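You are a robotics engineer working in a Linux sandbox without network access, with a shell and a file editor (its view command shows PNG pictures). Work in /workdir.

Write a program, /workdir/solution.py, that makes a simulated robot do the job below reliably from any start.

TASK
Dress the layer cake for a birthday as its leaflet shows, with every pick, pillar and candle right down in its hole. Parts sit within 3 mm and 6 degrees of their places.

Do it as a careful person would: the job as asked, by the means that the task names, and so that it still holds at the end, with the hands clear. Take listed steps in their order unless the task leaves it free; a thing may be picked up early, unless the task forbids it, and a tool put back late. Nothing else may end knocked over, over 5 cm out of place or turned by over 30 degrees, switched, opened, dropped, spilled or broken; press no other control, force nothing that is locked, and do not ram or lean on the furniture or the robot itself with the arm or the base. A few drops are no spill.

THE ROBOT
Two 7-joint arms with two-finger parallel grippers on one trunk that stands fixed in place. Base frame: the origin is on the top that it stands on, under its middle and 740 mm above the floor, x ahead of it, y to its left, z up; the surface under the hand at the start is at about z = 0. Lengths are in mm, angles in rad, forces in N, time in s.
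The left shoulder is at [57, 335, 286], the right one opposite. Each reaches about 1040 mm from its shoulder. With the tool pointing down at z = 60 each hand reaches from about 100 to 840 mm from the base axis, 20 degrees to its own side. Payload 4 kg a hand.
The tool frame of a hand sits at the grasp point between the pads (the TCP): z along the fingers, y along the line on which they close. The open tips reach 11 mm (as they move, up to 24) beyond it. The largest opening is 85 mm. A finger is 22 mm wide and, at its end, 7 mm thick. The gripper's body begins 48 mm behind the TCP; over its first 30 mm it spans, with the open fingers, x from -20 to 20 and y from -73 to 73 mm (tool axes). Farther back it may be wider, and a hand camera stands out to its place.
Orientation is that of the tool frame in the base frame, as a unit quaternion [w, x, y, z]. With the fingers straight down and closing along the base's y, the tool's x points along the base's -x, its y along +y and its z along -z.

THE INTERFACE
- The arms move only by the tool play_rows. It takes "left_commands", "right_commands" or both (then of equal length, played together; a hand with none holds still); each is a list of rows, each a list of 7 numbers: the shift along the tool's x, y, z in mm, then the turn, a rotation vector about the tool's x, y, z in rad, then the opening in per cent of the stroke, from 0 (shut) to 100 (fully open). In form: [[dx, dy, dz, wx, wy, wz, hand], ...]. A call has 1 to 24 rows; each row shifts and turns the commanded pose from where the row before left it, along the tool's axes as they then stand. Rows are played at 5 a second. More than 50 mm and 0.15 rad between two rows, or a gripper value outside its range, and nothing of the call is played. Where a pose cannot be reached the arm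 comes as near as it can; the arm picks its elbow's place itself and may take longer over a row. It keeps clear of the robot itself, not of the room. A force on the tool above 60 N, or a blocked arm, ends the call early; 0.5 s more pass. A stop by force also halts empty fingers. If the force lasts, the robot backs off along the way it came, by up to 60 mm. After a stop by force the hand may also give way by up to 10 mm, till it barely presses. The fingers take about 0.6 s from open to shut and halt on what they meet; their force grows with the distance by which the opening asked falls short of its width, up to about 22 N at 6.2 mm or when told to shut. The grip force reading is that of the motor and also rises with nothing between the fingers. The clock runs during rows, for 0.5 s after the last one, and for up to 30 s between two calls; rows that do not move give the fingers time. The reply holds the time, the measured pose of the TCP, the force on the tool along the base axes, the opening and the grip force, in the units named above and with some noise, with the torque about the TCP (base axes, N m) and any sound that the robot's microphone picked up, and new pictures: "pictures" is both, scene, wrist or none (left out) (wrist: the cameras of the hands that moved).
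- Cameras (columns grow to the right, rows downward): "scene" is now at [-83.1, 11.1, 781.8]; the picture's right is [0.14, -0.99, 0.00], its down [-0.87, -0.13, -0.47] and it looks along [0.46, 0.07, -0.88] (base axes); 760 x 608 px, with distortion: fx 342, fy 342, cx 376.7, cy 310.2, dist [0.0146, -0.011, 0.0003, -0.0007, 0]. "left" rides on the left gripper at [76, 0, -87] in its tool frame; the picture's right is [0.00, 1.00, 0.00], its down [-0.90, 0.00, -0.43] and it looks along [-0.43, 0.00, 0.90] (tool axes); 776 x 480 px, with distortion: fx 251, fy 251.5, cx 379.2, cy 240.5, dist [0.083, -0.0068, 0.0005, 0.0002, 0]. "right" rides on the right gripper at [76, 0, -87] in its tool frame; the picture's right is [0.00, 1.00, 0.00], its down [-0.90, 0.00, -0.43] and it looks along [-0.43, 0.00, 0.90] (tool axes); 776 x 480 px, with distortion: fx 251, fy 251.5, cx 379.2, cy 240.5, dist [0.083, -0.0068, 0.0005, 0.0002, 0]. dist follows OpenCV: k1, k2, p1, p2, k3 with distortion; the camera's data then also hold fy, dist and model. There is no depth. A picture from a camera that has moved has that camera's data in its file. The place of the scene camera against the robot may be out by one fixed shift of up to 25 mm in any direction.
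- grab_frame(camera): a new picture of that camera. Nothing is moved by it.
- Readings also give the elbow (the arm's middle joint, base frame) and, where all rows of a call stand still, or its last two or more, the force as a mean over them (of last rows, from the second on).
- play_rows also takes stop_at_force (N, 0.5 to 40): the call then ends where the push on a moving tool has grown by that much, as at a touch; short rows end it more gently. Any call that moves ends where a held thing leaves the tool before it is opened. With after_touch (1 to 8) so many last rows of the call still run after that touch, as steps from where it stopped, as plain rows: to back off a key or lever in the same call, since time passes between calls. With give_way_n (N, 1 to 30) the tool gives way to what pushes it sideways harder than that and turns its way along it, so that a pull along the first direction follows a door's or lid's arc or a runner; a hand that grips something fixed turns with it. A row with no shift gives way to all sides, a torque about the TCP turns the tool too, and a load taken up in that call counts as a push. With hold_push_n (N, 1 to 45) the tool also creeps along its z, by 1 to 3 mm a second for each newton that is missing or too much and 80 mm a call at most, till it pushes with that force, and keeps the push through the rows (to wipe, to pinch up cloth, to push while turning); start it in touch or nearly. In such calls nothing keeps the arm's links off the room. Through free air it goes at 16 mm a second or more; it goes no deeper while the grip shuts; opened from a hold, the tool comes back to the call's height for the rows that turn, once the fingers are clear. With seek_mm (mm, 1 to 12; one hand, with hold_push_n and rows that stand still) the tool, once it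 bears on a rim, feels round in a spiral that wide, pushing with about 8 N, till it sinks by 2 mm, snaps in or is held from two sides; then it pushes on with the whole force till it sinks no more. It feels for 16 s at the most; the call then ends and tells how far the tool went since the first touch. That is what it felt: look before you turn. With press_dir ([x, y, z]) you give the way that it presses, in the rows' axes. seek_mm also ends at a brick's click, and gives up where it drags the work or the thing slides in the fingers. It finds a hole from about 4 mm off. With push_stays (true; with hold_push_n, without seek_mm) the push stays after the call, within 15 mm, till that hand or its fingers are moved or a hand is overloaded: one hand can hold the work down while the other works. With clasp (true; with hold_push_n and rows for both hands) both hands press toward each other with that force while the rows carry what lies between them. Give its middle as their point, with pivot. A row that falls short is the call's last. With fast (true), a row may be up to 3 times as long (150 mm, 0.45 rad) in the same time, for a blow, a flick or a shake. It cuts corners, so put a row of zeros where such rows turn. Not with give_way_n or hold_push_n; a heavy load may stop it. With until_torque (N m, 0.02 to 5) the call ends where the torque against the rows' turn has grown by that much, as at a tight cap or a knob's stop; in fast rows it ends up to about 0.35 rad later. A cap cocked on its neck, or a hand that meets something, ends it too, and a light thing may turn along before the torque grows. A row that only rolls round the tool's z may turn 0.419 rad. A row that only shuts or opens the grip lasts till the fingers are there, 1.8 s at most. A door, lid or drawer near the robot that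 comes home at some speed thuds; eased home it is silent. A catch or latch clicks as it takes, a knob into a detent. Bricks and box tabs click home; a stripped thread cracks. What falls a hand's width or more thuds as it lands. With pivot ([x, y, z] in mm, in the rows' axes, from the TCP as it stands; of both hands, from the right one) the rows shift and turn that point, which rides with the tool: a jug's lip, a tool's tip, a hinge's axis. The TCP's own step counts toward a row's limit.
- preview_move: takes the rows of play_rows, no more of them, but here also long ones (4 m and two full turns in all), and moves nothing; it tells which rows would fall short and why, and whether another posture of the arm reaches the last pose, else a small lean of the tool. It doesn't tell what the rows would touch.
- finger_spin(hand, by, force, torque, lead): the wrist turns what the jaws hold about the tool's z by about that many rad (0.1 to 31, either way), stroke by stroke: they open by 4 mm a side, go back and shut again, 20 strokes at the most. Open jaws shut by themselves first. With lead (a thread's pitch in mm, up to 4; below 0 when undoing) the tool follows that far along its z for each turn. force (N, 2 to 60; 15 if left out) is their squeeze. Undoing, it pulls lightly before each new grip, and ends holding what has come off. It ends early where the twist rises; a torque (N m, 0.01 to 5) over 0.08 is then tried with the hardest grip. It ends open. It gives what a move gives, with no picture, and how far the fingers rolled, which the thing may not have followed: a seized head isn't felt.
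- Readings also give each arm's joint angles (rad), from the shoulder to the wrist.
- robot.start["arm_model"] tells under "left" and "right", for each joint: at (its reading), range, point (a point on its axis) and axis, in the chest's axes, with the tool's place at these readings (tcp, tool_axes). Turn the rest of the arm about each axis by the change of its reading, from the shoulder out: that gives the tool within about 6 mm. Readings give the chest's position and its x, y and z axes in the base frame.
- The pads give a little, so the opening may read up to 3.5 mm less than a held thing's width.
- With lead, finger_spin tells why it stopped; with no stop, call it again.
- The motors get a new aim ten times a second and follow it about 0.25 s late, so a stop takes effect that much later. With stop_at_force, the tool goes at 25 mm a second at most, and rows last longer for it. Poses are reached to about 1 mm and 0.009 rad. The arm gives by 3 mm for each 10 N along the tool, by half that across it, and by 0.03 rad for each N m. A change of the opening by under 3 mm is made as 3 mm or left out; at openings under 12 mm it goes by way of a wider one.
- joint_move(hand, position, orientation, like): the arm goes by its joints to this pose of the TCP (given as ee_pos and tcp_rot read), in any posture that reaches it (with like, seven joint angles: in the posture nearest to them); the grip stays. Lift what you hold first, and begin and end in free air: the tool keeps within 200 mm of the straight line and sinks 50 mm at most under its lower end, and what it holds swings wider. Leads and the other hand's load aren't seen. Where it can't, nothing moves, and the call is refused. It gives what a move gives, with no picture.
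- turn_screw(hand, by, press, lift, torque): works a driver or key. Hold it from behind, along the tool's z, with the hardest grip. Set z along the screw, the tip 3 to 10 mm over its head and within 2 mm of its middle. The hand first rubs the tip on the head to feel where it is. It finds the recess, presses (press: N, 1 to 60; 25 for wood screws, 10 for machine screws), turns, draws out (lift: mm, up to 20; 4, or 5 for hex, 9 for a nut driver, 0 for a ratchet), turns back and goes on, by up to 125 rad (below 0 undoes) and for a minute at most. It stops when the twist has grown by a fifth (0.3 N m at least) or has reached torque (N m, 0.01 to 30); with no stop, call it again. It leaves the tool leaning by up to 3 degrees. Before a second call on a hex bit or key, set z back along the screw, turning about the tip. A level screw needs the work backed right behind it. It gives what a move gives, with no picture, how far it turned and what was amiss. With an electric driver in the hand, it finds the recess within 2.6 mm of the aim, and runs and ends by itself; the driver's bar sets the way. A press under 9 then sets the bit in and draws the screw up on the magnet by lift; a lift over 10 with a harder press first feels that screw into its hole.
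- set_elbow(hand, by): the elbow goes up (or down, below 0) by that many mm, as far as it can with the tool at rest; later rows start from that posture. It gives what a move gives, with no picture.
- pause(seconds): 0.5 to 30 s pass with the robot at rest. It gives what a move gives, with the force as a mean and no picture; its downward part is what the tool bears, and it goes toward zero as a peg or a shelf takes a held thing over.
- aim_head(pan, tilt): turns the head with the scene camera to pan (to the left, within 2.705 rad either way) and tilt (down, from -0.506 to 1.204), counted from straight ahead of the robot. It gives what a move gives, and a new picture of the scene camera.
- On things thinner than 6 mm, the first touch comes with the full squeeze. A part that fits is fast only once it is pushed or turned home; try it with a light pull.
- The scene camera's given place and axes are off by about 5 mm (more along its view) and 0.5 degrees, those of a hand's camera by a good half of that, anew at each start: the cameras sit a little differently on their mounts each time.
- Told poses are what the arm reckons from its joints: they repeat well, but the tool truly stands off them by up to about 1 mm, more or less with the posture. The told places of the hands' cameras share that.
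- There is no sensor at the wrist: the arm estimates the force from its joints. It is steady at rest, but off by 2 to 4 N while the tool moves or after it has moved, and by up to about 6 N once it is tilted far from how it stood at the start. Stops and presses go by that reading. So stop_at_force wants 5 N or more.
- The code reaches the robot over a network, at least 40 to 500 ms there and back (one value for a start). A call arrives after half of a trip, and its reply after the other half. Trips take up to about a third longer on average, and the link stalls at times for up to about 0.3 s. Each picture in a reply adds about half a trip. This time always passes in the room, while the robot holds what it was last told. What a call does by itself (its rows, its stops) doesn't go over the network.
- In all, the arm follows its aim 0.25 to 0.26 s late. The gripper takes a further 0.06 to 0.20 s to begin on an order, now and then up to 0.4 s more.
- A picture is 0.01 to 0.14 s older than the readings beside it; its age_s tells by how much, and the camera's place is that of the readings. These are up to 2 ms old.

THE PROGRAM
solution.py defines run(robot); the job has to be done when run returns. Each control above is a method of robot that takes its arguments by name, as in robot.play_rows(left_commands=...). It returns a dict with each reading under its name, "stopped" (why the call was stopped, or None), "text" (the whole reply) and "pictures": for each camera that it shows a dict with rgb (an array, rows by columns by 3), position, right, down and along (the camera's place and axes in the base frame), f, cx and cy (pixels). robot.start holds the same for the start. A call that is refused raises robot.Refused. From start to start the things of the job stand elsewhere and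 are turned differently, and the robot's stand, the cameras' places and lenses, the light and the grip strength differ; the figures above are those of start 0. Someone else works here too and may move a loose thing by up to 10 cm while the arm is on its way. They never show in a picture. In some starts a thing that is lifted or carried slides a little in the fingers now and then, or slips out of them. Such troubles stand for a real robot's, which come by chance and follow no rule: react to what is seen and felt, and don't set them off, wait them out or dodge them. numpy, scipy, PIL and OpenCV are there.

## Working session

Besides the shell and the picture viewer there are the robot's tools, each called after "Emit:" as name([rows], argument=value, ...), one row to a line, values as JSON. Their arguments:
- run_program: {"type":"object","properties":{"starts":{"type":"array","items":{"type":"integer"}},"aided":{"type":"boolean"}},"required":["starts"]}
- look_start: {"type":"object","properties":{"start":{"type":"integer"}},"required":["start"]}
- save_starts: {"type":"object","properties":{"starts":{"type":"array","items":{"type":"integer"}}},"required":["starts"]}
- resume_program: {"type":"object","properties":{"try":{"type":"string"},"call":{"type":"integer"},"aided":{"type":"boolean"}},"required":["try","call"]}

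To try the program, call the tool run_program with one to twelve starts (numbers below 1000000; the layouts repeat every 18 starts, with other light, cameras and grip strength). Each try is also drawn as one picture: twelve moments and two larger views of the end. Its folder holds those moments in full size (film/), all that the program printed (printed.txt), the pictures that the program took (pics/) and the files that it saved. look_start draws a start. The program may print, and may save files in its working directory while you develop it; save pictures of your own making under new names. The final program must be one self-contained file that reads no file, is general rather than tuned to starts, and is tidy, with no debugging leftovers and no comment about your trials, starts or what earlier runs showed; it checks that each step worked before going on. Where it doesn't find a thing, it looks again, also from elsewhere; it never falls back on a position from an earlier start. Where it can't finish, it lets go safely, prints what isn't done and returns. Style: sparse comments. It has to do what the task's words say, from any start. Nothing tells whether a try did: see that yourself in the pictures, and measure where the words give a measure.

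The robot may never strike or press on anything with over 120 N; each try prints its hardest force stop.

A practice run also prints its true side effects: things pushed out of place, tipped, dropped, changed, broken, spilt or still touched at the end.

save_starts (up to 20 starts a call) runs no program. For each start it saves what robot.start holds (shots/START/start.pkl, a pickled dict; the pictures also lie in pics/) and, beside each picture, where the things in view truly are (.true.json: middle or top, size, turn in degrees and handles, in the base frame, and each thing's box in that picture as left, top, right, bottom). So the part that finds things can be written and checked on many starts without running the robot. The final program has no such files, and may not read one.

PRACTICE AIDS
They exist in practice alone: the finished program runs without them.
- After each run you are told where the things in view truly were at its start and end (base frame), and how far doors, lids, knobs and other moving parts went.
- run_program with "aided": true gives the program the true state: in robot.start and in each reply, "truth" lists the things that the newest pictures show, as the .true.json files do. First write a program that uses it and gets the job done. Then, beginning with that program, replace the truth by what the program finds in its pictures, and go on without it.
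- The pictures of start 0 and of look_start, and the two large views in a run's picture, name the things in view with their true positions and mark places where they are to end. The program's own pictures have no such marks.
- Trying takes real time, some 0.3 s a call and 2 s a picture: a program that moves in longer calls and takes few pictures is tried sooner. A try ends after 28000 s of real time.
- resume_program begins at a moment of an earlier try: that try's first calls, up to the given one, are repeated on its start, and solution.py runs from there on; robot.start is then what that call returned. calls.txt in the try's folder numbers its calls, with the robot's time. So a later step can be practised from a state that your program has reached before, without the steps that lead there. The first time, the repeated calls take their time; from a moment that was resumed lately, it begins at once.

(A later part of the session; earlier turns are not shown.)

```bash
cd /workdir; cat src/g_survey.py
```

```text
# ---------------------------------------------------------------- knowing the table

COUNTS = {PLATE: 1, BIG_RACK: 1, SMALL_RACK: 1, HEXAGON: 3, HIVE: 1, BEE: 6, PILLAR: 3, HOLDER: 3, CANDLE: 3}
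RACK_SEATS = {PILLAR: (BIG_RACK, grid((-52, 52), (-55, 0, 55), 7)),
              CANDLE: (SMALL_RACK, grid((-24, 24), (-50, 0, 50), 6))}
SURFACES = {CAKE: CAKE_TOP, PLATE: PLATE_TOP, BIG_RACK: 42, SMALL_RACK: 28}


class Survey:
    def __init__(self, robot):
        self.robot = robot
        self.things = [Thing(TRUNK, np.eye(4)), Thing(HEAD, np.eye(4))]
        self.arms = [Arm(robot, name, self.things) for name in ("left", "right")]
        self.arms[0].other, self.arms[1].other = self.arms[::-1]
        self.cameras = {name: Camera(name) for name in ("scene", "left", "right")}
        self.views = [View(camera, robot.start["pictures"][name], self.arms) for name, camera in self.cameras.items()]
        self.cake = self.leaflet = self.table = self.hint = None
        self.refuted = []

    def all(self, kind):
        return [thing for thing in self.things if thing.kind is kind]

    def around(self, *but):
        """The things that may hide others."""
        return [thing for thing in self.things if thing.kind is not HEAD and thing not in but]

    def add(self, kind, pose):
        self.things.append(Thing(kind, pose))
        return self.things[-1]

    def snap(self, *arms):
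        reply = arms[0].call("play_rows", pictures="wrist", **{arm.name + "_commands": [arm.stay()] for arm in arms})
        views = [View(self.cameras[arm.name], reply["pictures"][arm.name], self.arms) for arm in arms]
        self.views += views
        record(self, views, reply)  #dev
        return views

    def overview(self):
        picture = self.robot.grab_frame(camera="scene")["pictures"]["scene"]
        self.views.append(View(self.cameras["scene"], picture, self.arms))
        record(self, self.views[-1:], {})  #dev
        return self.views[-1]

    def aim_camera(self, points, far, slant, arms=None, apart=(), but=(), roll=None):
        """Brings a free hand's camera to aim at the first point and show as many as may be of the others.

        It looks from about slant degrees off the vertical, and from elsewhere than the views in apart."""
        busy = [arm.bulk(arm.q) for arm in self.arms if arm.held]
        target = points[0]
        lean, bearing, reach = combos(rad(np.arange(4, 75, 13)), rad(np.arange(0, 360, 30)), far * np.array([1, 1.2, 1.45]))
        back = heading(bearing) * np.sin(lean)[:, None] + Z * np.cos(lean)[:, None]
        eyes = target + back * reach[:, None]
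        probes = points[:, None] + unit(eyes[:, None] - points)[:, :, None] * np.geomspace(4, 200, 18)[:, None]
        seen = (distance(probes, self.around(*but), far=3.0) > 1).all(-1)
        for balls in busy:
            seen &= ball_gap(np.insert(probes, 3, 0, -1), balls) > 0
        cost = 1.5 * np.abs(lean - rad(slant)) + 3 * (reach / far - 1) + 3 * ~seen[:, 0]
        for view in apart:
            cost += 4 * np.maximum((1.0 if busy else 0.6) - norm(back - unit(view.eye - target)), 0)
        rolls = rad(np.arange(0, 360, 30))
        cameras = frame(eyes[:, None], -back[:, None], heading(rolls)) @ turn("x", -0.36)
        x, y, z = np.moveaxis(apply(inv(cameras), points), -1, 0)
        cost = cost[:, None] + 5 - 5 * ((np.abs(x) < 1.1 * z) & (np.abs(y + 0.35 * z) < 0.45 * z) & seen[:, None]).mean(-1)
        if roll is not None:
            cost = cost + 2 * np.abs(wrap(rolls - roll))
        order = np.argsort(cost.ravel())[:1500]
        poses, cost = (cameras @ inv(CAMERA_IN_HAND)).reshape(-1, 4, 4)[order], cost.ravel()[order]
        options = []
        for arm in arms or [arm for arm in self.arms if not arm.held]:
            hand = arm.hand(poses)[:, ::3]
            free = (height(hand) > TRAVEL_HEIGHT - 10) & (room(hand, arm.obstacles()) > 20)
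            for balls in busy:
                free[free] = ball_gap(hand[free], np.vstack([balls[::2] + [0, 0, up, 0] for up in (-50, 0, 50, 100)])) > 30
            totals = cost[free] + 0.6 * arm.awkwardness(poses[free])
            options += [(total, arm, pose) for total, pose in zip(totals, poses[free]) if total < 25]
        for _, arm, pose in sorted(options, key=lambda option: option[0])[:50]:
            if arm.try_travel(pose[None], bool(busy)):
                return arm
        raise NoWay("there is no place to look from")

    def look(self, points, far=200, slant=20, **options):
        return self.snap(self.aim_camera(points, far, slant, **options))[0]

    def find_cake(self, view):
        """The cake's pose as one view from above tells it, the height included."""
        things = [thing for thing in self.around() if thing.kind in (TRUNK, LEAFLET)]
        poses = upright(*combos(np.arange(100, 650, 10.0), np.arange(-450, 450, 10.0), 0, 0))
        pose = poses[Evidence([view], things).vote(CAKE.dots[:2], poses).argmax()]
        doubt = np.array([20, 20, 20, 0.002, 0.002, 0.3])
        pose = fit(CAKE_SHAPE, pose, [view], things, doubt, spans=(12, 8, 6, 4, 3))[0]
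        fits = [fit(CAKE, pose @ turn("z", yaw), [view], things, doubt / 4) for yaw in rad(np.arange(0, 120, 5.0))]
        return max(fits, key=lambda found: found[1] + len(rings_in(view, found[0], [])) / 9 * (found[1] > 0.45))[0]

    def find_leaflet(self, views):
        things = self.around(self.leaflet)
        yaw, ahead, aside = combos(rad(np.arange(-84, 85, 4.0)), np.arange(120, 420, 10.0), np.arange(-300, 301, 12.0))
        poses = shift(self.cake.pose[:3, 3]) @ turn("z", yaw) @ shift(stack(ahead, aside, 0))
        pose = poses[Evidence(views, things).vote(LEAFLET.dots, poses, 3).argmax()]
        return fit(LEAFLET, pose, views, things, standing(20), exact=0, spans=(16, 12, 8, 6, 4, 3))[0]

    def find_table(self, views):
        fixed = [self.things[0], self.leaflet]
        reach = Floor(0, lambda cells: (distance(cells + 12 * Z, fixed) > -6) & (norm(cells) < 800)
                      & (apply(inv(self.leaflet.pose), cells)[..., 1] < 600))
        grey = Evidence(views, self.around()).share("table", 0, reach) > 0.6
        patches, _ = ndimage.label(ndimage.binary_opening(grey, iterations=4))
        sizes = np.bincount(patches.ravel())
        hull = cv2.convexHull(np.argwhere((patches > 0) & (sizes[patches] > 4000))[:, ::-1].astype(np.int32))
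        top = ndimage.binary_erosion(cv2.fillConvexPoly(np.zeros(grey.shape, np.uint8), hull, 1), iterations=3)
        return Floor(0, lambda cells: top & reach.inside)

    def calibrate_hand(self, arm):
        views = []
        for far, slant, roll in ((220, 5, 0), (160, 30, 45), (170, 30, 90), (160, 17, 135), (170, 30, 180)):
            top = apply(self.cake.pose, np.vstack([CAKE_TOP * Z, BEE_HOLES]))
            views.append(self.look(top, far, slant, arms=[arm], apart=views, roll=rad(90 + roll * arm.side)))
            if len(views) == 1:
                steps = np.arange(-30, 31, 2.0)
                poses = self.cake.pose @ upright(*combos(steps, steps, 0, rad([0, 60])))
                self.cake.pose = poses[Evidence(views, []).vote(CAKE.dots, poses).argmax()]
        doubt = np.r_[loose(4, 0.007), 20, 20, 0.3, 0.002, 0.002, 0.2]
        cake = calibrate(self.cameras[arm.name], views, self.cake.pose, [], doubt)
        self.cake.pose = upright(cake[0, 3], cake[1, 3], 0, yaw_of(cake))
        self.cameras[arm.name].doubt = 1.0

    def get_bearings(self, scene):
        """Finds the cake, the leaflet and the table, and calibrates all cameras on the cake's holes."""
        def shift_camera(by):
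            scene.camera.mount = shift(by @ scene.told[:3, :3]) @ scene.camera.mount

        del self.things[2:]
        first = self.find_cake(scene)
        shift_camera(-first[2, 3] * Z)
        first[2, 3] = 0
        self.cake = self.add(CAKE, first)
        self.leaflet = self.add(LEAFLET, self.find_leaflet([scene]) @ shift(-15 * X))
        for arm in self.arms:
            self.calibrate_hand(arm)
        shift_camera(self.cake.pose[:3, 3] - first[:3, 3])
        calibrate(scene.camera, [scene], self.cake.pose, [], np.r_[loose(25, 0.006), loose(0.01, 1e-4)])
        scene.camera.doubt = 4.0
        self.leaflet.pose = self.find_leaflet(self.views)
        self.table = self.find_table(self.views)

    def best_views(self, point, views, most=3):
        things = [thing for thing in self.around() if norm(thing.centre - point) > 12]
        near = point + np.vstack([np.eye(3), -np.eye(3)]) * 6
        sharp = np.array([view.shows(near, things).mean() * view.scale(point) for view in views])
        return [views[i] for i in np.argsort(-sharp)[:most] if sharp[i] > 0]

    def missing(self):
        return [kind for kind, count in COUNTS.items() if len(self.all(kind)) < count]

    def seated(self, kind):
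        """The merits and poses of the parts that may stand in their rack."""
        rack_kind, seats = RACK_SEATS[kind]
        for seat in [seat for stand in self.all(rack_kind) for seat in apply(stand.pose, seats)]:
            things = [thing for thing in self.around() if norm(thing.pose[:3, 3] - seat) > 10]
            views = self.best_views(seat + kind.centre, self.views)
            if views and len(things) == len(self.around()):
                pose, match, count = fit(kind, shift(seat), views, things, standing(3, 0.01))
                vote = np.mean([agreement(kind, pose, view, things)[0] for view in views])
                yield (match + vote) / 2 * count / (count + 15), pose

    def resting(self, kind, support):
        """The merits and poses of the things that may rest on a support, or else on the table."""
        floor, things = self.table, self.around(support)
        if support:
            level = support.pose[2, 3] + SURFACES[support.kind]
            floor = Floor(level, lambda cells: distance(cells - Z, [support]) < 0)
            things = [thing for thing in things if thing.centre[2] > level]
        evidence = Evidence(self.views, things)
        colour, radius, spot, _, rests = SPOTTING[kind]
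        level = spot if rests[0][0] == 0 else min(radius, 9)
        places = evidence.spots(colour, radius, floor.level + level, floor)
        for place in places[:2 * (COUNTS[kind] - len(self.all(kind))) + 4]:
            merit, pose = identify(kind, place, floor.level, evidence, self.around())
            if merit > 0 and norm(floor.points[:, :2] - apply(pose, kind.centre[None])[0, :2]).min() < 4:
                yield merit, pose

    def find(self, anywhere):
        """Adds the unknown things that the views show; anywhere looks on top of the others, too."""
        for kind in self.missing():
            found = [*self.resting(kind, None), *(self.seated(kind) if kind in RACK_SEATS else ())]
            if anywhere and kind in STEMS:
                found += [pair for thing in self.things if thing.kind in SURFACES for pair in self.resting(kind, thing)]
            for merit, pose in sorted(found, key=lambda pair: -pair[0]):
                if merit > 0.2: note("  cand", kind.name, round(merit, 2), apply(pose, kind.centre[None])[0].round(), pose[2, 2].round(2))  #dev
                if merit > 0.3 and kind in self.missing():
                    thing = Thing(kind, pose)
                    doubts = sum(kind is other and norm(thing.centre - place) < 15 for other, place in self.refuted)
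                    if merit > 0.3 + 0.2 * doubts and distance(thing.centre, self.around()) > 2:
                        thing.views = self.best_views(thing.centre, self.views)
                        self.things.append(thing)

    def explore(self, tried):
        """Looks at the most promising place that no view shows well."""
        points = self.table.points[::7] + 8 * Z
        points = points[distance(points, self.around()) > 5]
        known = np.array([thing.centre for thing in self.around(self.leaflet)])
        weight = 1 / (1 + (norm(points[:, None] - known).min(1) / 200) ** 4) / (1 + (norm(points) / 600) ** 6)
        weight *= 1e-4 + np.exp(-(Evidence(self.views, self.around()).sharpness(points).max(0) / 0.42) ** 2)
        if self.hint is not None:
            weight /= 1 + (norm(points[:, :2] - self.hint[:2]) / 130) ** 3
        for place in tried:
            weight *= 0.01 + ramp(norm(points - place), 20, 80)
        points = points[self.arms[0].random.choice(len(points), 300, p=weight / weight.sum())]
        tried.append(points[(norm(points[:, None] - points) < 120).sum(1).argmax()])
        self.look(np.vstack([tried[-1], points[:60]]), 250, 10)

    def search(self, kinds, looks, anywhere):
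        """Looks round till all things of some kinds are known; tells whether they are."""
        tried = []
        while True:
            self.find(anywhere)
            if not set(kinds) & set(self.missing()) or len(tried) >= looks:
                return not set(kinds) & set(self.missing())
            with contextlib.suppress(NoWay):
                self.explore(tried)
                self.review(self.views[-1])
            if len(tried) % 4 == 1:
                self.overview()

    def lose(self, thing):
        """Forgets a thing, and the pictures that may show it where it no longer is."""
        note("  lost", thing.kind.name, thing.centre)  #dev
        self.things.remove(thing)
        self.refuted.append((thing.kind, thing.centre))
        self.hint, self.views = thing.centre, self.views[-1:]

    def review(self, view):
        """Forgets the loose things that a view shows to be gone."""
        for thing in self.things[:]:
            if thing.kind in COUNTS and not thing.placed and view.scale(thing.centre) > 0.7:
                vote, shown = agreement(thing.kind, thing.pose, view, self.around(thing))
                if shown > 0.7 and vote < -0.5:
                    self.lose(thing)

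    def refit(self, thing, views, doubt=4.0):
        """Fits a thing to fresh views; tells whether they bear it out."""
        kind, things = thing.kind, self.around(thing)
        pose, match, count = fit(kind, thing.pose, views, things, usual_doubt(kind, thing.pose, doubt))
        vote, shown = max((agreement(kind, pose, view, things) for view in views), key=lambda pair: pair[1])
        note("  refit", kind.name, "match %.2f n %d vote %.2f shown %.2f" % (match, count, vote, shown), change(thing.pose, pose, kind))  #dev
        if count < 20:
            return vote > -0.3
        if match + vote < 0.4:
            return False
        unmoved = norm(apply(pose, kind.centre[None])[0] - thing.centre) < 5
        thing.views = views + thing.views[:2] if unmoved and not thing.placed else views
        thing.move_to(fit(kind, pose, thing.views, things, usual_doubt(kind, pose, doubt), spans=(2, 1.2, 0.8))[0])
        return True

    def fit_grip(self, arm, views, doubt):
        """Finds how a part sits in the hand, also after it has slid there."""
        kind, things = arm.held.kind, self.around(arm.held)
        pads = shift((finger_reach(arm.width) - 6) * Z)
        across, along, tilt = combos((0, -5, 5), (0, 6), (0, -0.25, 0.25))
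        fits = []
        for slide in pads @ shift(stack(across, 0, along)) @ turn("y", tilt) @ inv(pads):
            fits.append(fit(kind, slide @ arm.grip, views, things, doubt, arm, len(views)))
            if fits[0][1] > 0.7:
                break
        grip, match, count = max(fits, key=lambda found: found[1] + 0.05 * (found is fits[0]))
        note("  grip", kind.name, "match %.2f (%.2f) n %d" % (match, fits[0][1], count), change(arm.grip, grip, kind))  #dev
        if match > 0.3:
            arm.grip, arm.held.pose = grip, arm.pose @ grip
```

```bash
cd /workdir; cat src/h_job.py
```

```text
# ---------------------------------------------------------------- the job

def seats(kind, mouths, yaw=0.0):
    return upright(*(mouths - DEPTH[kind] * Z).T, np.arctan2(mouths[:, 1], mouths[:, 0]) + yaw)


# The leaflet's steps: the kind of part, what bears it, and its poses on that.
STEPS = [(BEE, CAKE, seats(BEE, BEE_HOLES, np.pi / 2)),
         (PILLAR, CAKE, seats(PILLAR, PILLAR_HOLES)),
         (PLATE, CAKE, seats(PLATE, grid(0, 0, CAKE_TOP + 51), np.pi / 3)),
         (HEXAGON, PLATE, seats(HEXAGON, CELLS + 4.5 * Z)),
         (HIVE, PLATE, seats(HIVE, grid(0, 0, 73))),
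         (HOLDER, HEXAGON, seats(HOLDER, grid(0, 0, HEX_TOP))),
         (CANDLE, HOLDER, seats(CANDLE, grid(0, 0, 33)))]
SOFT_SQUEEZE = 1.5


class Job(Survey):
    def confirm(self, thing, view):
        if not self.refit(thing, [view]):
            self.lose(thing)
            raise Trouble(f"the {thing.kind.name} is not where it was")
        for other in self.around(thing):
            if other.kind in COUNTS and not other.placed and distance(thing.centre, [other]) < 50:
                self.refit(other, [view], 2.0)

    def pick(self, thing, seat):
        """Takes a part up; returns the arm and what its grip is good for."""
        if sum(view.scale(thing.centre) for view in thing.views[:2]) < 1.5:
            near = np.vstack([thing.centre, apply(thing.pose, thing.kind.balls[::5, :3])])
            self.confirm(thing, self.look(near, 180, apart=thing.views[:1], but=[thing]))
        for arm, goal, width, use in pick_plans(self.arms, thing, seat):
            arm.opening = width + PLAY
            if arm.try_travel(np.array([arm.above(goal, 75), goal])):
                break
        else:
            raise NoWay(f"the {thing.kind.name} can't be gripped where it is")
        planned = inv(goal) @ thing.pose
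        note("  plan", arm.name, use, "w", width, "gap %.1f" % lane(goal, width, arm.obstacles(thing)), goal[:3, 2], planned[:3, 3], planned[:3, 2])  #dev
        for level in (75, 35):
            arm.move(shift(level * Z) @ goal, 20, stop_at_force=10)
            self.confirm(thing, self.snap(arm)[0])
            goal = follow(goal, planned, thing)
            if lane(goal, width, arm.obstacles(thing)) < 0.3 or norm(untwist(inv(arm.pose) @ goal)[3:]) > 0.25:
                raise NoWay(f"the {thing.kind.name} lies otherwise than it seemed")
        arm.move(shift(25 * Z) @ goal, 10)
        arm.move(goal, 2.5, stop_at_force=6)
        arm.set_opening(width - SOFT_SQUEEZE if thing.kind is HEXAGON else 0)
        note("  closed", arm.width, untwist(inv(goal) @ arm.pose)[:3], arm.force, truth(thing))  #dev
        if not -5 < arm.width - width < 4 or arm.width < 2:
            arm.set_opening(width + PLAY)
            raise Trouble(f"the fingers missed the {thing.kind.name}")
        arm.hold(thing)
        arm.move(shift(45 * Z) @ goal, 8)
        arm.rise()
        self.check_hold(arm)
        return arm, use

    def check_hold(self, arm):
        thing = arm.held
        gone = arm.width < 2
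        if thing.kind is HEXAGON:
            gone = agreement(HEXAGON, thing.pose, self.snap(arm)[0], [])[0] < -0.2
        if gone:
            arm.held = None
            self.lose(thing)
            self.views = []
            raise Trouble(f"the {thing.kind.name} has left the fingers")

    def hand_over(self, giver):
        thing, taker = giver.held, giver.other
        width = TOP_GRIP[thing.kind][1]

        def grips():
            return receiving_grips(thing.kind, giver.grip, giver.width)

        def ways(give, take):
            return np.array([give, give @ shift(-70 * Z)]), np.array([take @ shift(-60 * Z), take])

        taker.opening = width + 2 * PLAY
        for give, take in meetings(giver, taker, grips(), self.cake):
            out, into = ways(give, take)
            if taker.posture_for(into) is not None and giver.try_travel(out):
                break
        else:
            raise NoWay("the hands find no place to meet")
        taker.travel(into, True)
        for standoff in (30, 0):
            self.check_hold(giver)
            self.fit_grip(giver, self.snap(taker, giver), np.array([3, 1, 3, 0.15, 0.15, 0.15]))
            options = thing.pose @ grips()
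            if not len(options):
                raise Trouble(f"the {thing.kind.name} has slid out of the other hand's reach")
            take = options[norm(untwist(inv(take) @ options)[:, 3:]).argmin()]
            taker.move(take @ shift(-standoff * Z), 6, stop_at_force=8)
        taker.set_opening(0)
        note("  taken", taker.width, taker.force, giver.force, truth(thing))  #dev
        if taker.width < width - 6:
            taker.set_opening(width + 2 * PLAY)
            raise Trouble(f"the {taker.name} hand missed the {thing.kind.name}")
        giver.held = None
        giver.set_opening(giver.width + 14)
        taker.hold(thing)
        giver.move(giver.pose @ shift(-70 * Z), 15)
        self.check_hold(taker)
        return taker

    def sight(self, arm, base, seat):
        """Measures the held part and what is to bear it with both hands' cameras."""
        own, side = self.snap(arm, arm.other)
        self.check_hold(arm)
        self.refit(base, [own], 1.0)
        things = self.around(base)
        seen = fit(base.kind, base.pose, [side], things, loose(1.5, 0.001), spans=(3, 2, 1.2, 0.8))[0]
        side.told = shift(base.pose[:3, 3] - seen[:3, 3]) @ side.told
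        note("  side off", base.pose[:3, 3] - seen[:3, 3])  #dev
        self.fit_grip(arm, [own, side], np.array([2, 0.5, 2, 0.03, 0.08, 0.06]))
        return nearest(arm.held, base.pose @ seat) @ inv(arm.grip)

    def insert(self, arm, base, seat):
        thing = arm.held
        kind, depth = thing.kind, DEPTH[thing.kind]
        goals = placings(arm, arm.grip, thing, base.pose @ seat)
        if not any(arm.try_travel(np.array([arm.above(goal, depth + 60), goal])) for goal in goals):
            raise NoWay(f"the {kind.name} can't be brought to its place")
        self.check_hold(arm)
        own = self.snap(arm)[0]
        if not self.refit(base, [own]):
            raise Trouble(f"the {base.kind.name} is not where it was")
        goal = nearest(thing, base.pose @ seat) @ inv(arm.grip)
        arm.move(shift((depth + 20) * Z) @ goal, 15)
        mouth = (base.pose @ seat)[:3, 3] + depth * Z
        self.aim_camera(mouth + np.array([12, 5, 20, 28, 36])[:, None] * Z, 160, 56, apart=[own], but=[thing])
        for miss in np.vstack([np.zeros((2, 3)), ring(0, 1.2, 4), ring(0, 2, 4, phase=np.pi / 4)]):
            for _ in range(3):
                last, goal = goal, self.sight(arm, base, seat)
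                step = untwist(inv(last) @ goal)
                if norm(step[:3]) < 2 and norm(step[3:]) < 0.04:
                    break
                arm.move(shift((depth + 20) * Z) @ goal, 10)
            aim = shift(miss) @ goal
            arm.move(shift((depth + 12) * Z) @ aim, 8)
            arm.move(shift((depth + 4) * Z) @ aim, 4)
            note("  tip", truth(thing))  #dev
            if self.press_home(arm, aim, depth):
                break
            arm.move(shift((depth + 20) * Z) @ aim, 8)
        else:
            raise Trouble(f"the {kind.name} does not go into its place")
        self.release(arm)

    def press_home(self, arm, goal, depth):
        level = arm.feel(goal, np.arange(depth + 3.2, max(depth - 4, 3), -0.8))
        if level is None and depth > 7:
            if arm.play(line(arm.aim, shift(3 * Z) @ goal, 1.5), stop_at_force=6):
                note("   stopped", arm.pose[2, 3] - goal[2, 3], arm.force)  #dev
                return arm.pose[2, 3] - goal[2, 3] < 3
        if level is None:
            level = arm.feel(goal, np.arange(2.4, -3, -0.8))
        return level is None or level < 2

    def release(self, arm):
        thing, arm.held = arm.held, None
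        arm.set_opening(max(arm.width, TOP_GRIP[thing.kind][1]) + PLAY)
        arm.move(shift(45 * Z) @ arm.aim, 9)

    def check_seat(self, thing, arm, base, seat):
        views = self.snap(arm, arm.other)
        self.refit(base, views, 1.0)
        goal = thing.pose = nearest(thing, base.pose @ seat)
        thing.views = []
        if not self.refit(thing, views, 2.0):
            self.lose(thing)
            raise Trouble(f"the {thing.kind.name} is not in its place")
        error = untwist(inv(goal) @ thing.pose)
        note("  seated", error[:3], np.degrees(error[3:]), truth(thing))  #dev
        thing.placed = True
        base.riders.append(thing)
        arm.rise()

    def put_down(self, arm):
        """Lays the held part on a free place of the table."""
        thing = arm.held
        spots = self.table.points[::23]
        spots = spots[(distance(spots + 10 * Z, arm.obstacles(), far=200.0) > thing.kind.radius + 25)]
        costs = (norm(spots - self.cake.pose[:3, 3]) / 150 + np.abs(norm(spots) - 380) / 80
                 - distance(spots + 10 * Z, arm.obstacles(), far=100.0) / 25)
        lying = shift(-thing.centre) @ thing.pose
        if arm.pose[2, 2] > -0.45:
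            lying = turn("y", np.pi) @ arm.grip
        parts = shift(spots[np.argsort(costs)[:30]])[:, None] @ turn("z", rad(np.arange(0, 360, 30))) @ lying
        poses = parts.reshape(-1, 4, 4) @ inv(arm.grip)
        poses = shift((0.5 - height(arm.hand(poses[0]))) * Z) @ poses
        poses = poses[room(arm.hand(poses), arm.obstacles()) > 15]
        for goal in poses[np.argsort(arm.awkwardness(poses))[:30]]:
            if arm.try_travel(np.array([arm.above(goal), goal])):
                arm.move(shift(10 * Z) @ goal, 20)
                arm.play(line(arm.aim, goal, 1.5), stop_at_force=5)
                self.release(arm)
                thing.views = []
                return arm.rise()
        raise NoWay(f"there is no free place for the {thing.kind.name}")

    def recover(self):
        """Brings both hands into free air, empty."""
        for arm in self.arms:
            if arm.other.held and ball_gap(arm.hand(arm.pose), arm.other.hand(arm.other.pose)) < 40:
                arm.move(arm.pose @ shift(-70 * Z), 15)
            arm.rise()
        for arm in self.arms:
            if arm.held:
                self.check_hold(arm)
                self.put_down(arm)

    def mount(self, kind, base, seat):
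        if kind in self.missing():
            self.search([kind], 16, True)
        loose_parts = [thing for thing in self.all(kind) if not thing.placed]
        if not loose_parts:
            raise Trouble(f"no {kind.name} is to be seen")
        thing = max(loose_parts, key=lambda part: distance(part.centre, self.around(part)) - 100 * part.failures)
        note("==", kind.name, truth(thing))  #dev
        thing.failures += 1
        arm, use = self.pick(thing, base.pose @ seat)
        if use == "move":
            self.put_down(arm)
            raise Trouble(f"the {kind.name} had to be moved first")
        if use == "hand over":
            arm = self.hand_over(arm)
        self.insert(arm, base, seat)
        self.check_seat(thing, arm, base, seat)

    def insist(self, action, tries):
        for _ in range(tries):
            try:
                return action()
            except Trouble as trouble:
                last = trouble
                note("!! ", trouble)  #dev
            for _ in range(3):
                with contextlib.suppress(Trouble):
                    self.recover()
                    break
        raise last


def follow(goal, planned, thing):
    """The grip that keeps its place on a part whose pose has been measured anew."""
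    part = thing.pose if thing.kind.symmetry else frame(thing.pose[:3, 3], thing.pose[:3, 2], (goal @ planned)[:3, 0])
    moved = part @ inv(planned)
    return shift(Z * max(goal[2, 3] - moved[2, 3], 0) * (goal[2, 3] < 32)) @ moved


def nearest(thing, seat):
    """The seat, turned by the part's symmetry to where the part stands now."""
    angle = yaw_of(inv(seat) @ thing.pose)
    return seat @ turn("z", angle - (wrap(angle, 2 * np.pi / thing.kind.symmetry) if thing.kind.symmetry else 0))


def run(robot):
    job = Job(robot)
    watch(job)  #dev
    done = 0
    try:
        job.insist(lambda: job.get_bearings(job.overview()), 3)
        job.insist(lambda: job.search(COUNTS, 8, False), 3)
        surveyed(job)  #dev
        for kind, bearer, poses in STEPS:
            for base in job.all(bearer):
                for seat in poses:
                    job.insist(lambda: job.mount(kind, base, seat), 8)
            done += 1
    except Trouble as trouble:
        print(f"Not done: {', '.join(step[0].name for step in STEPS[done:])} ({trouble}).")
```

```bash
cd /workdir; cat ds.py dry.py t/d1.py t/f1.py; ls runs runs/011*; free -m; nproc; ps aux | head -30
```

```text
from lib import *
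import pickle,json
from geo import show
np.set_printoptions(precision=2,suppress=True,linewidth=200)
class Rb:
    def __init__(s,o): s.start=o
def start_views(n):
    o=pickle.load(open(f'/workdir/shots/{n}/start.pkl','rb')); arms=[Arm(Rb(o),k,[]) for k in('left','right')]
    return [View(Camera(k),o['pictures'][k],arms) for k in('scene','left','right')]
def truth(n): return json.load(open(f'/workdir/shots/{n}/pics/000_scene.true.json'))['things']
def overlay(v,kind,pose,things=(),k=3,half=None,img=None,label=''):
    c=apply(pose,kind.centre[None])[0]; u=v.project(c).round(); half=half or int(kind.radius*v.scale(c)*1.05+8)
    k=k if img is None else img/(2*half)
    im=cv2.resize(cv2.getRectSubPix(v.raw,(2*half,2*half),tuple(map(float,u-.5))),None,fx=k,fy=k,interpolation=cv2.INTER_CUBIC)
    p,n,col=outline(kind,pose,v,things)
    for a in (v.project(apply(pose,p))-u+half+.5)*k-.5: cv2.circle(im,tuple((a*16).round().astype(int).tolist()),10,(255,0,0),-1,cv2.LINE_AA,4)
    cv2.putText(im,label,(2,11),0,.4,(0,0,255),1); return im
import lib,fake
def load(run,n,name='views.pkl'):
    d=pickle.load(open(f'/workdir/runs/{run}_start{n}/{name}','rb')); S=Survey(fake.Fake(n%18))
    for k,c in d['cams'].items(): vars(S.cameras[k]).update(c)
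    S.views=[]
    for w in d['views']:
        v=View.__new__(View); vars(v).update(w); v.camera=S.cameras[w['camera']]; S.views.append(v)
    S.things[:]=[Thing(getattr(lib,k),p) for k,p in d['things']]; S.cake=S.all(CAKE)[0]; S.leaflet=S.all(LEAFLET)[0]
    return S
def report(S,n):
    out=[]
    for t in truth(n%18)[1:]:
        c=[x for x in S.things if x.kind.name.split()[-1]==t['name'].split()[-1] and x.kind is not CAKE]
        if not c: out.append(t['name']+' MISSING'); continue
        x=min(c,key=lambda x:norm(x.centre-t['centre'])); e=norm(x.centre-t['centre']); tl=np.degrees(np.arccos(x.pose[2,2].clip(-1,1)))
        if e>3.5 or abs(tl-t['tilt'])>8: out.append(f"{t['name']} {t['centre']} off {e:.0f} tilt {tl:.0f}/{t['tilt']}")
    return out
def mosaic(S,views=None,z=8,step=1.5,box=(-200,720,-620,680),marks=True):
    views=views or S.views
    xs=np.arange(box[1],box[0],-step); ys=np.arange(box[3],box[2],-step)
    P=stack(*np.meshgrid(xs,ys,indexing='ij'),z)
    E=Evidence(views,[t for t in S.things if t.kind in (TRUNK,CAKE,LEAFLET)]); best=np.zeros(P.shape[:2]); im=np.zeros(P.shape,np.uint8)
    for v,f in zip(views,E.free):
        e=Evidence([],[]); e.views=[v]; e.free=[f]; s=e.sharpness(P)[0]; m=s>best; best[m]=s[m]; im[m]=(lookup(v.raw,v.project(P[m]))*v.camera.gain).clip(0,255)
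    if marks:
        for t in S.things:
            if t.kind in COUNTS:
                px=lambda p:(int((box[3]-p[1])/step),int((box[1]-p[0])/step))
                cv2.circle(im,px(t.centre),int(t.kind.radius/step),(255,0,0),1); cv2.putText(im,t.kind.name[:3],px(t.centre+[0,-t.kind.radius,0]),0,.4,(0,0,255),1)
    return im
import lib,fake,time,sys
from ds import *
def dry(S,n,steps=None,verbose=False):
    F=fake.Fake(n%18); J=Job(F); J.things[:]=S.things; J.cake,J.leaflet,J.table=S.cake,S.leaflet,S.table
    for k in J.cameras: vars(J.cameras[k]).update(vars(S.cameras[k]))
    rep=F.rep
    def rep2():
        o=rep()
        for a in J.arms:
            if F.w[a.name]<1:
                T=links(F.q[a.name],a.side)[-1]; p=(T@[0,0,18,1])[:3]; t=min((t for t in J.things if t.kind in TOP_GRIP),key=lambda t:distance(p,[t]))
                if not a.held: a.w0=max(4,2*min(t.kind.solids,key=lambda s:s.distance(p[None],t.pose)[0]).half[0]) if t.kind in(BEE,HOLDER,PILLAR) and a.opening_before<26 and a.opening_before!=25 else TOP_GRIP[t.kind][1]
                o[a.name+'_gripper_width']=a.opening_before-(18 if a.other.held and not a.held and a.opening_before>26 else 9) if not a.held else a.width
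            else: a.opening_before=round(F.w[a.name])
        return o
    F.rep=rep2
    def snap(*arms):
        out=[]
        for a in arms:
            T=a.pose@CAMERA_IN_HAND; p=dict(F.start['pictures'][a.name],position=T[:3,3],along=T[:3,2],right=T[:3,0]); out.append(View(J.cameras[a.name],p,J.arms))
        return out
    J.snap=snap; J.refit=lambda *a:True; J.fit_grip=lambda *a:None; J.check_hold=lambda a:None
    J.sight=lambda arm,base,seat: nearest(arm.held,base.pose@seat)@inv(arm.grip)
    J.search=lambda *a:None
    Arm.feel=lambda s,goal,h: s.play(goal[None]) if len(h) and h[-1]<0 else None
    log=[]; lib.note=lambda *a: (log.append(' '.join(map(str,a))), verbose and print(log[-1]))
    for kind,bearer,poses in steps or STEPS:
        for base in J.all(bearer):
            for seat in poses:
                t,c=F.t,time.process_time()
                try: J.insist(lambda:J.mount(kind,base,seat),3)
                except Trouble as e: log.append('FAIL %s %s'%(kind.name,e)); verbose and print(log[-1])
                if verbose: print('   t %.0f cpu %.1f'%(F.t-t,time.process_time()-c),F.n)
    return log,F
from dry import *
lib.DEV['quiet']=True
n=int(sys.argv[1]); S=load('010',n); S.table=S.find_table(S.views); S.find(False)
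log,F=dry(S,n,verbose=True)
import ds; from ds import *
import time
for n in (1,12):
    d=pickle.load(open(f'/workdir/runs/010_start{n}/views.pkl','rb'))
    S=load('010',n); S.table=S.find_table(S.views); t=time.time(); S.find(False); print(time.time()-t,[k.name for k in S.missing()],report(S,n))
runs:
002_start1
003_start0
004_start0
005_start0
006_start0
007_start0
008_start0
009_start0
009_start18
009_start36
010_start1
010_start12
011_start54
011_start56
011_start57
011_start58
011_start59
011_start60
011_start61
011_start62
011_start63

runs/011_start54:
log.txt
pics
printed.txt
solution.py
views.pkl

runs/011_start56:
log.txt
pics
printed.txt
solution.py
views.pkl

runs/011_start57:
calls.txt
film
film.png
log.txt
pics
printed.txt
solution.py
views.pkl

runs/011_start58:
log.txt
pics
printed.txt
solution.py
views.pkl

runs/011_start59:
log.txt
pics
printed.txt
solution.py
views.pkl

runs/011_start60:
log.txt
pics
printed.txt
solution.py
views.pkl

runs/011_start61:
calls.txt
film
film.png
log.txt
pics
printed.txt
solution.py
views.pkl

runs/011_start62:
calls.txt
film
film.png
log.txt
pics
printed.txt
solution.py
views.pkl

runs/011_start63:
calls.txt
film
film.png
log.txt
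pics
printed.txt
solution.py
views.pkl
               total        used        free      shared  buff/cache   available
Mem:            3984         291        3769          13          94        3693
Swap:              0           0           0
2
USER       PID %CPU %MEM    VSZ   RSS TTY      STAT START   TIME COMMAND
root         1  0.4  0.3  65700 13656 ?        S<Ll 03:02   0:33 /process_api --firecracker-init --addr 0.0.0.0:2024 --max-ws-buffer-size 32768 --block-local-connections --log-vsock-port 5002 --control-vsock-port 5001 --listen-vsock-port 2024 --tcp-readiness-only --auth-required
root         2  0.0  0.0      0     0 ?        S    03:02   0:00 [kthreadd]
root         3  0.0  0.0      0     0 ?        S    03:02   0:00 [pool_workqueue_release]
root         4  0.0  0.0      0     0 ?        I<   03:02   0:00 [kworker/R-rcu_gp]
root         5  0.0  0.0      0     0 ?        I<   03:02   0:00 [kworker/R-sync_wq]
root         6  0.0  0.0      0     0 ?        I<   03:02   0:00 [kworker/R-kvfree_rcu_reclaim]
root         7  0.0  0.0      0     0 ?        I<   03:02   0:00 [kworker/R-slub_flushwq]
root         8  0.0  0.0      0     0 ?        I<   03:02   0:00 [kworker/R-netns]
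root        10  0.0  0.0      0     0 ?        I<   03:02   0:00 [kworker/0:0H-kblockd]
root        13  0.0  0.0      0     0 ?        I<   03:02   0:00 [kworker/R-mm_percpu_wq]
root        14  0.0  0.0      0     0 ?        S    03:02   0:00 [ksoftirqd/0]
root        15  0.0  0.0      0     0 ?        I    03:02   0:01 [rcu_preempt]
root        16  0.0  0.0      0     0 ?        S    03:02   0:00 [rcu_exp_par_gp_kthread_worker/0]
root        17  0.0  0.0      0     0 ?        S    03:02   0:00 [rcu_exp_gp_kthread_worker]
root        18  0.0  0.0      0     0 ?        S    03:02   0:00 [migration/0]
root        19  0.0  0.0      0     0 ?        I<   03:02   0:00 [kworker/R-vmap_drain]
root        20  0.0  0.0      0     0 ?        I<   03:02   0:00 [kworker/R-vmap_drain_helpers]
root        21  0.0  0.0      0     0 ?        S    03:02   0:00 [cpuhp/0]
root        22  0.0  0.0      0     0 ?        S    03:02   0:00 [cpuhp/1]
root        23  0.0  0.0      0     0 ?        S    03:02   0:00 [migration/1]
root        24  0.0  0.0      0     0 ?        S    03:02   0:00 [ksoftirqd/1]
root        26  0.0  0.0      0     0 ?        I<   03:02   0:00 [kworker/1:0H-kblockd]
root        27  0.0  0.0      0     0 ?        S    03:02   0:00 [kdevtmpfs]
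root        28  0.0  0.0      0     0 ?        I<   03:02   0:00 [kworker/R-inet_frag_wq]
root        29  0.0  0.0      0     0 ?        I    03:02   0:00 [rcu_tasks_kthread]
root        30  0.0  0.0      0     0 ?        I    03:02   0:00 [rcu_tasks_rude_kthread]
root        31  0.0  0.0      0     0 ?        I<   03:02   0:00 [kworker/R-cgroup_pidlist_destroy]
root        32  0.0  0.0      0     0 ?        S    03:02   0:00 [kauditd]
root        33  0.0  0.0      0     0 ?        S<   03:02   0:00 [pr/ttyS0]
```

```bash
cd /workdir; dmesg 2>/dev/null | grep -i -E "oom|killed" | head; for s in 54 56 57 61 62 63; do echo "== $s"; cat runs/011_start$s/printed.txt | tail -5; grep -v cand runs/011_start$s/log.txt | tail -12; done; cat fake.py; env | grep -i -E "thread|omp|blas"
```

```text
== 54
== 56
== 57
Not done: bee, pillar, plate, hexagon cake, hive, holder, candle (survey only).
 125  37  20   lost holder [ 374.3 -349.1   12.2]
 180  44  24 scene [13.1 13.3 16.1 -0.4  3.2  3.5]
 180  44  24 left [-0.7 -1.1  0.5  1.1 -0.7  6.8]
 180  44  24 right [-3.1 -1.8 -6.2  2.1  2.5 -0.9]
== 61
Not done: bee, pillar, plate, hexagon cake, hive, holder, candle (survey only).
 138  45  24 SURVEYED missing ['bee'] cpu 141
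 138  45  24 scene [ 5.   2.6 10.8  0.6  2.7 -4.2]
 138  45  24 left [ 1.1  1.   1.7 -1.3 -2.2  6.2]
 138  45  24 right [-0.9  0.  -0.6 -0.6  3.3  3. ]
== 62
Not done: bee, pillar, plate, hexagon cake, hive, holder, candle (survey only).
 204  47  24 SURVEYED missing ['plate', 'bee', 'pillar'] cpu 209
 204  47  24 scene [-1.4  6.8 12.5 -3.1  1.1  3.3]
 204  47  24 left [-1.1 -0.1  1.   3.7  6.7 -3. ]
 204  47  24 right [-4.4 -1.   0.7 -3.5  0.9 -0.9]
== 63
Not done: bee, pillar, plate, hexagon cake, hive, holder, candle (survey only).
 120  38  18 SURVEYED missing [] cpu 125
 120  38  18 scene [-2.3  0.7 16.5  0.3  0.1 -0.3]
 120  38  18 left [ 0.5  0.6 -7.2 -3.9  5.5  4.7]
 120  38  18 right [-1.6  0.6 -1.4 -0.1 -8.2  0.9]
import numpy as np,pickle
from scipy.spatial.transform import Rotation
import lib
class Fake:
    class Refused(Exception): pass
    def __init__(s,start=0):
        s.start=pickle.load(open(f'/workdir/shots/{start}/start.pkl','rb')); s.t=0; s.n={}
        s.q={k:np.array(s.start[k+'_joint angles']) for k in('left','right')}; s.w={'left':85,'right':85}
    def rep(s):
        o=dict(stopped=None,time=s.t,text='',pictures=s.start['pictures'])
        for k,sd in(('left',1),('right',-1)):
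            T=lib.links(s.q[k],sd)[-1]; o[k+'_ee_pos']=T[:3,3]; o[k+'_tcp_rot']=np.roll(Rotation.from_matrix(T[:3,:3]).as_quat(),1); o[k+'_joint angles']=s.q[k]; o[k+'_gripper_width']=s.w[k]; o[k+'_ft_force']=[0,0,0]
        return o
    def play_rows(s,left_commands=None,right_commands=None,**kw):
        for k,sd,rows in(('left',1,left_commands),('right',-1,right_commands)):
            if rows:
                T=lib.links(s.q[k],sd)[-1]
                for r in rows:
                    assert np.linalg.norm(r[:3])<=50 and np.linalg.norm(r[3:6])<=.15,r
                    T=T@lib.twist(np.array(r[:6])); s.q[k]=lib.pull(s.q[k],sd,T); s.w[k]=r[6]*.85
                s.t+=.5+.2*len(rows)
        s.n['rows']=s.n.get('rows',0)+1
        return s.rep()
    def joint_move(s,hand,position,orientation,like): s.t+=1+2.9*np.abs(s.q[hand]-like).max(); s.q[hand]=np.array(like); s.n['jm']=s.n.get('jm',0)+1; return s.rep()
    def pause(s,seconds): s.t+=seconds; return s.rep()
    def grab_frame(s,camera): s.n['pic']=s.n.get('pic',0)+1; return s.rep()
```

```bash
cd /workdir; dmesg | tail -5; for s in 54 56 58 59 60; do echo "== $s"; ls -la runs/011_start$s; tail -2 runs/011_start$s/log.txt; done; echo; cat runs/011_start62/log.txt | head -80
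```

```text
== 54
total 3248
drwxr-xr-x  4 agent agent    4096 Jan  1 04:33 .
drwxr-xr-x 23 agent agent    4096 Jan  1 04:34 ..
drwxr-xr-x  2 agent agent    4096 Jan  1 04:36 .link
-rw-r--r--  1 agent agent    1726 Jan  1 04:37 log.txt
drwxr-xr-x  2 agent agent    4096 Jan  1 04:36 pics
-rw-r--r--  1 agent agent       0 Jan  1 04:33 printed.txt
-rw-r--r--  1 agent agent   90525 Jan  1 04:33 solution.py
-rw-r--r--  1 agent agent 3209383 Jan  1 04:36 views.pkl
  56  25  14   cand holder 0.27 [ 22. 396.   8.] 0.23
  82  28  16   cand bee 0.43 [174. 411.   8.] 0.03
== 56
total 3668
drwxr-xr-x  4 agent agent    4096 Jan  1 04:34 .
drwxr-xr-x 23 agent agent    4096 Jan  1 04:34 ..
drwxr-xr-x  2 agent agent    4096 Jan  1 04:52 .link
-rw-r--r--  1 agent agent    1516 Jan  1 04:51 log.txt
drwxr-xr-x  2 agent agent    4096 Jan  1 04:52 pics
-rw-r--r--  1 agent agent       0 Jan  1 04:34 printed.txt
-rw-r--r--  1 agent agent   90525 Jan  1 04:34 solution.py
-rw-r--r--  1 agent agent 3636621 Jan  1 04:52 views.pkl
 101  32  18   cand bee 0.28 [259.  64.  16.] -0.04
 101  32  18   cand bee 0.23 [282. 167.  13.] 0.14
== 58
total 4012
drwxr-xr-x  4 agent agent    4096 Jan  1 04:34 .
drwxr-xr-x 23 agent agent    4096 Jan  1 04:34 ..
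drwxr-xr-x  2 agent agent    4096 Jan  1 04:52 .link
-rw-r--r--  1 agent agent    1465 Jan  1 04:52 log.txt
drwxr-xr-x  2 agent agent    4096 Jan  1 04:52 pics
-rw-r--r--  1 agent agent       0 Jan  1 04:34 printed.txt
-rw-r--r--  1 agent agent   90525 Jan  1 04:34 solution.py
-rw-r--r--  1 agent agent 3986621 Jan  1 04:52 views.pkl
 107  36  19   cand bee 0.24 [261. 417.  16.] 0.07
 127  41  21   cand bee 0.24 [261. 417.  16.] 0.07
== 59
total 4028
drwxr-xr-x  4 agent agent    4096 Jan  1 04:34 .
drwxr-xr-x 23 agent agent    4096 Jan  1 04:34 ..
drwxr-xr-x  2 agent agent    4096 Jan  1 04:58 .link
-rw-r--r--  1 agent agent    1919 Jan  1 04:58 log.txt
drwxr-xr-x  2 agent agent    4096 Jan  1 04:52 pics
-rw-r--r--  1 agent agent       0 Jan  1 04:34 printed.txt
-rw-r--r--  1 agent agent   90525 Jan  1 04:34 solution.py
-rw-r--r--  1 agent agent 4005811 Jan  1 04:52 views.pkl
 124  41  21 left [ 1.9 -2.   2.7 -5.6  1.3 -7. ]
 124  41  21 right [-0.9 -0.7  5.  -5.5 -8.4  4.4]
== 60
total 3604
drwxr-xr-x  4 agent agent    4096 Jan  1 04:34 .
drwxr-xr-x 23 agent agent    4096 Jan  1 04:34 ..
drwxr-xr-x  2 agent agent    4096 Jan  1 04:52 .link
-rw-r--r--  1 agent agent    1487 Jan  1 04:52 log.txt
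drwxr-xr-x  2 agent agent    4096 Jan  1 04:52 pics
-rw-r--r--  1 agent agent       0 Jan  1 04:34 printed.txt
-rw-r--r--  1 agent agent   90525 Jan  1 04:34 solution.py
-rw-r--r--  1 agent agent 3571664 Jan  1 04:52 views.pkl
 104  35  18   cand holder 0.46 [ 164. -423.    9.] -0.0
 126  39  19   cand hive 0.22 [ 349. -415.   17.] -0.06

  56  25  14   cand plate 0.2 [554. 387.  36.] 1.0
  56  25  14   cand rack 0.57 [285. 294.  21.] 1.0
  56  25  14   cand rack 0.43 [ 350. -178.   13.] 1.0
  56  25  14   cand hexagon cake 0.68 [ 199. -256.   18.] 1.0
  56  25  14   cand hexagon cake 0.67 [ 237. -120.   17.] 1.0
  56  25  14   cand hexagon cake 0.59 [ 149. -173.   18.] 1.0
  56  25  14   cand hive 0.58 [147. -20.  18.] 1.0
  56  25  14   cand hive 0.54 [528. 333.  18.] -0.17
  56  25  14   cand bee 0.72 [154.  36.   8.] 0.01
  56  25  14   cand bee 0.62 [ 67. 236.  11.] -0.18
  56  25  14   cand bee 0.6 [199. 211.   8.] 0.02
  56  25  14   cand bee 0.46 [523. 187.  24.] -1.0
  56  25  14   cand bee 0.37 [536. 130.   7.] 0.18
  56  25  14   cand bee 0.2 [211. 363.  23.] -0.73
  56  25  14   cand pillar 0.47 [342. 241.  50.] 1.0
  56  25  14   cand pillar 0.44 [288. 504.  11.] 0.0
  56  25  14   cand pillar 0.28 [338. 295.  50.] 1.0
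  56  25  14   cand pillar 0.2 [280. 495.  11.] -0.04
  56  25  14   cand holder 0.65 [ 302. -114.    7.] -0.04
  56  25  14   cand holder 0.5 [ 407. -127.    8.] -0.01
  56  25  14   cand holder 0.29 [-64. -73.   8.] -0.05
  56  25  14   cand candle 0.71 [ 374. -233.   35.] 1.0
  56  25  14   cand candle 0.65 [ 375. -132.   35.] 1.0
  56  25  14   cand candle 0.63 [ 373. -183.   35.] 1.0
  77  28  16   cand plate 0.2 [554. 387.  36.] 1.0
  77  28  16   cand bee 0.28 [216. 362.   8.] -0.06
  77  28  16   cand pillar 0.27 [338. 295.  50.] 1.0
  77  28  16   cand holder 0.29 [-64. -73.   8.] -0.05
  90  30  17   cand plate 0.2 [554. 387.  36.] 1.0
  90  30  17   cand bee 0.28 [216. 362.   8.] -0.06
  90  30  17   cand pillar 0.27 [338. 295.  50.] 1.0
  90  30  17   cand holder 0.29 [-64. -73.   8.] -0.05
  98  33  18   cand plate 0.2 [554. 387.  36.] 1.0
  98  33  18   cand bee 0.28 [216. 362.   8.] -0.06
  98  33  18   cand pillar 0.27 [338. 295.  50.] 1.0
  98  33  18   cand holder 0.29 [-64. -73.   8.] -0.05
 112  35  19   cand plate 0.2 [554. 387.  36.] 1.0
 112  35  19   cand bee 0.28 [216. 362.   8.] -0.06
 112  35  19   cand pillar 0.27 [338. 295.  50.] 1.0
 112  35  19   cand holder 0.29 [-64. -73.   8.] -0.05
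 155  38  21   cand plate 0.2 [554. 387.  36.] 1.0
 155  38  21   cand bee 0.28 [216. 362.   8.] -0.06
 155  38  21   cand pillar 0.27 [338. 295.  50.] 1.0
 155  38  21   cand holder 0.29 [-64. -73.   8.] -0.05
 177  42  22   cand plate 0.2 [554. 387.  36.] 1.0
 177  42  22   cand bee 0.28 [216. 362.   8.] -0.06
 177  42  22   cand pillar 0.27 [338. 295.  50.] 1.0
 177  42  22   cand holder 0.29 [-64. -73.   8.] -0.05
 194  45  23   cand plate 0.2 [554. 387.  36.] 1.0
 194  45  23   cand bee 0.34 [216. 363.   6.] 0.21
 194  45  23   cand pillar 0.27 [338. 295.  50.] 1.0
 194  45  23   cand holder 0.29 [-64. -73.   8.] -0.05
 204  47  24   cand plate 0.2 [554. 387.  36.] 1.0
 204  47  24   cand bee 0.34 [216. 363.   6.] 0.21
 204  47  24   cand pillar 0.27 [338. 295.  50.] 1.0
 204  47  24   cand holder 0.46 [ 456. -181.    9.] -0.01
 204  47  24   cand holder 0.29 [-64. -73.   8.] -0.05
 204  47  24 SURVEYED missing ['plate', 'bee', 'pillar'] cpu 209
 204  47  24 scene [-1.4  6.8 12.5 -3.1  1.1  3.3]
 204  47  24 left [-1.1 -0.1  1.   3.7  6.7 -3. ]
 204  47  24 right [-4.4 -1.   0.7 -3.5  0.9 -0.9]bash: dmesg: command not found
```

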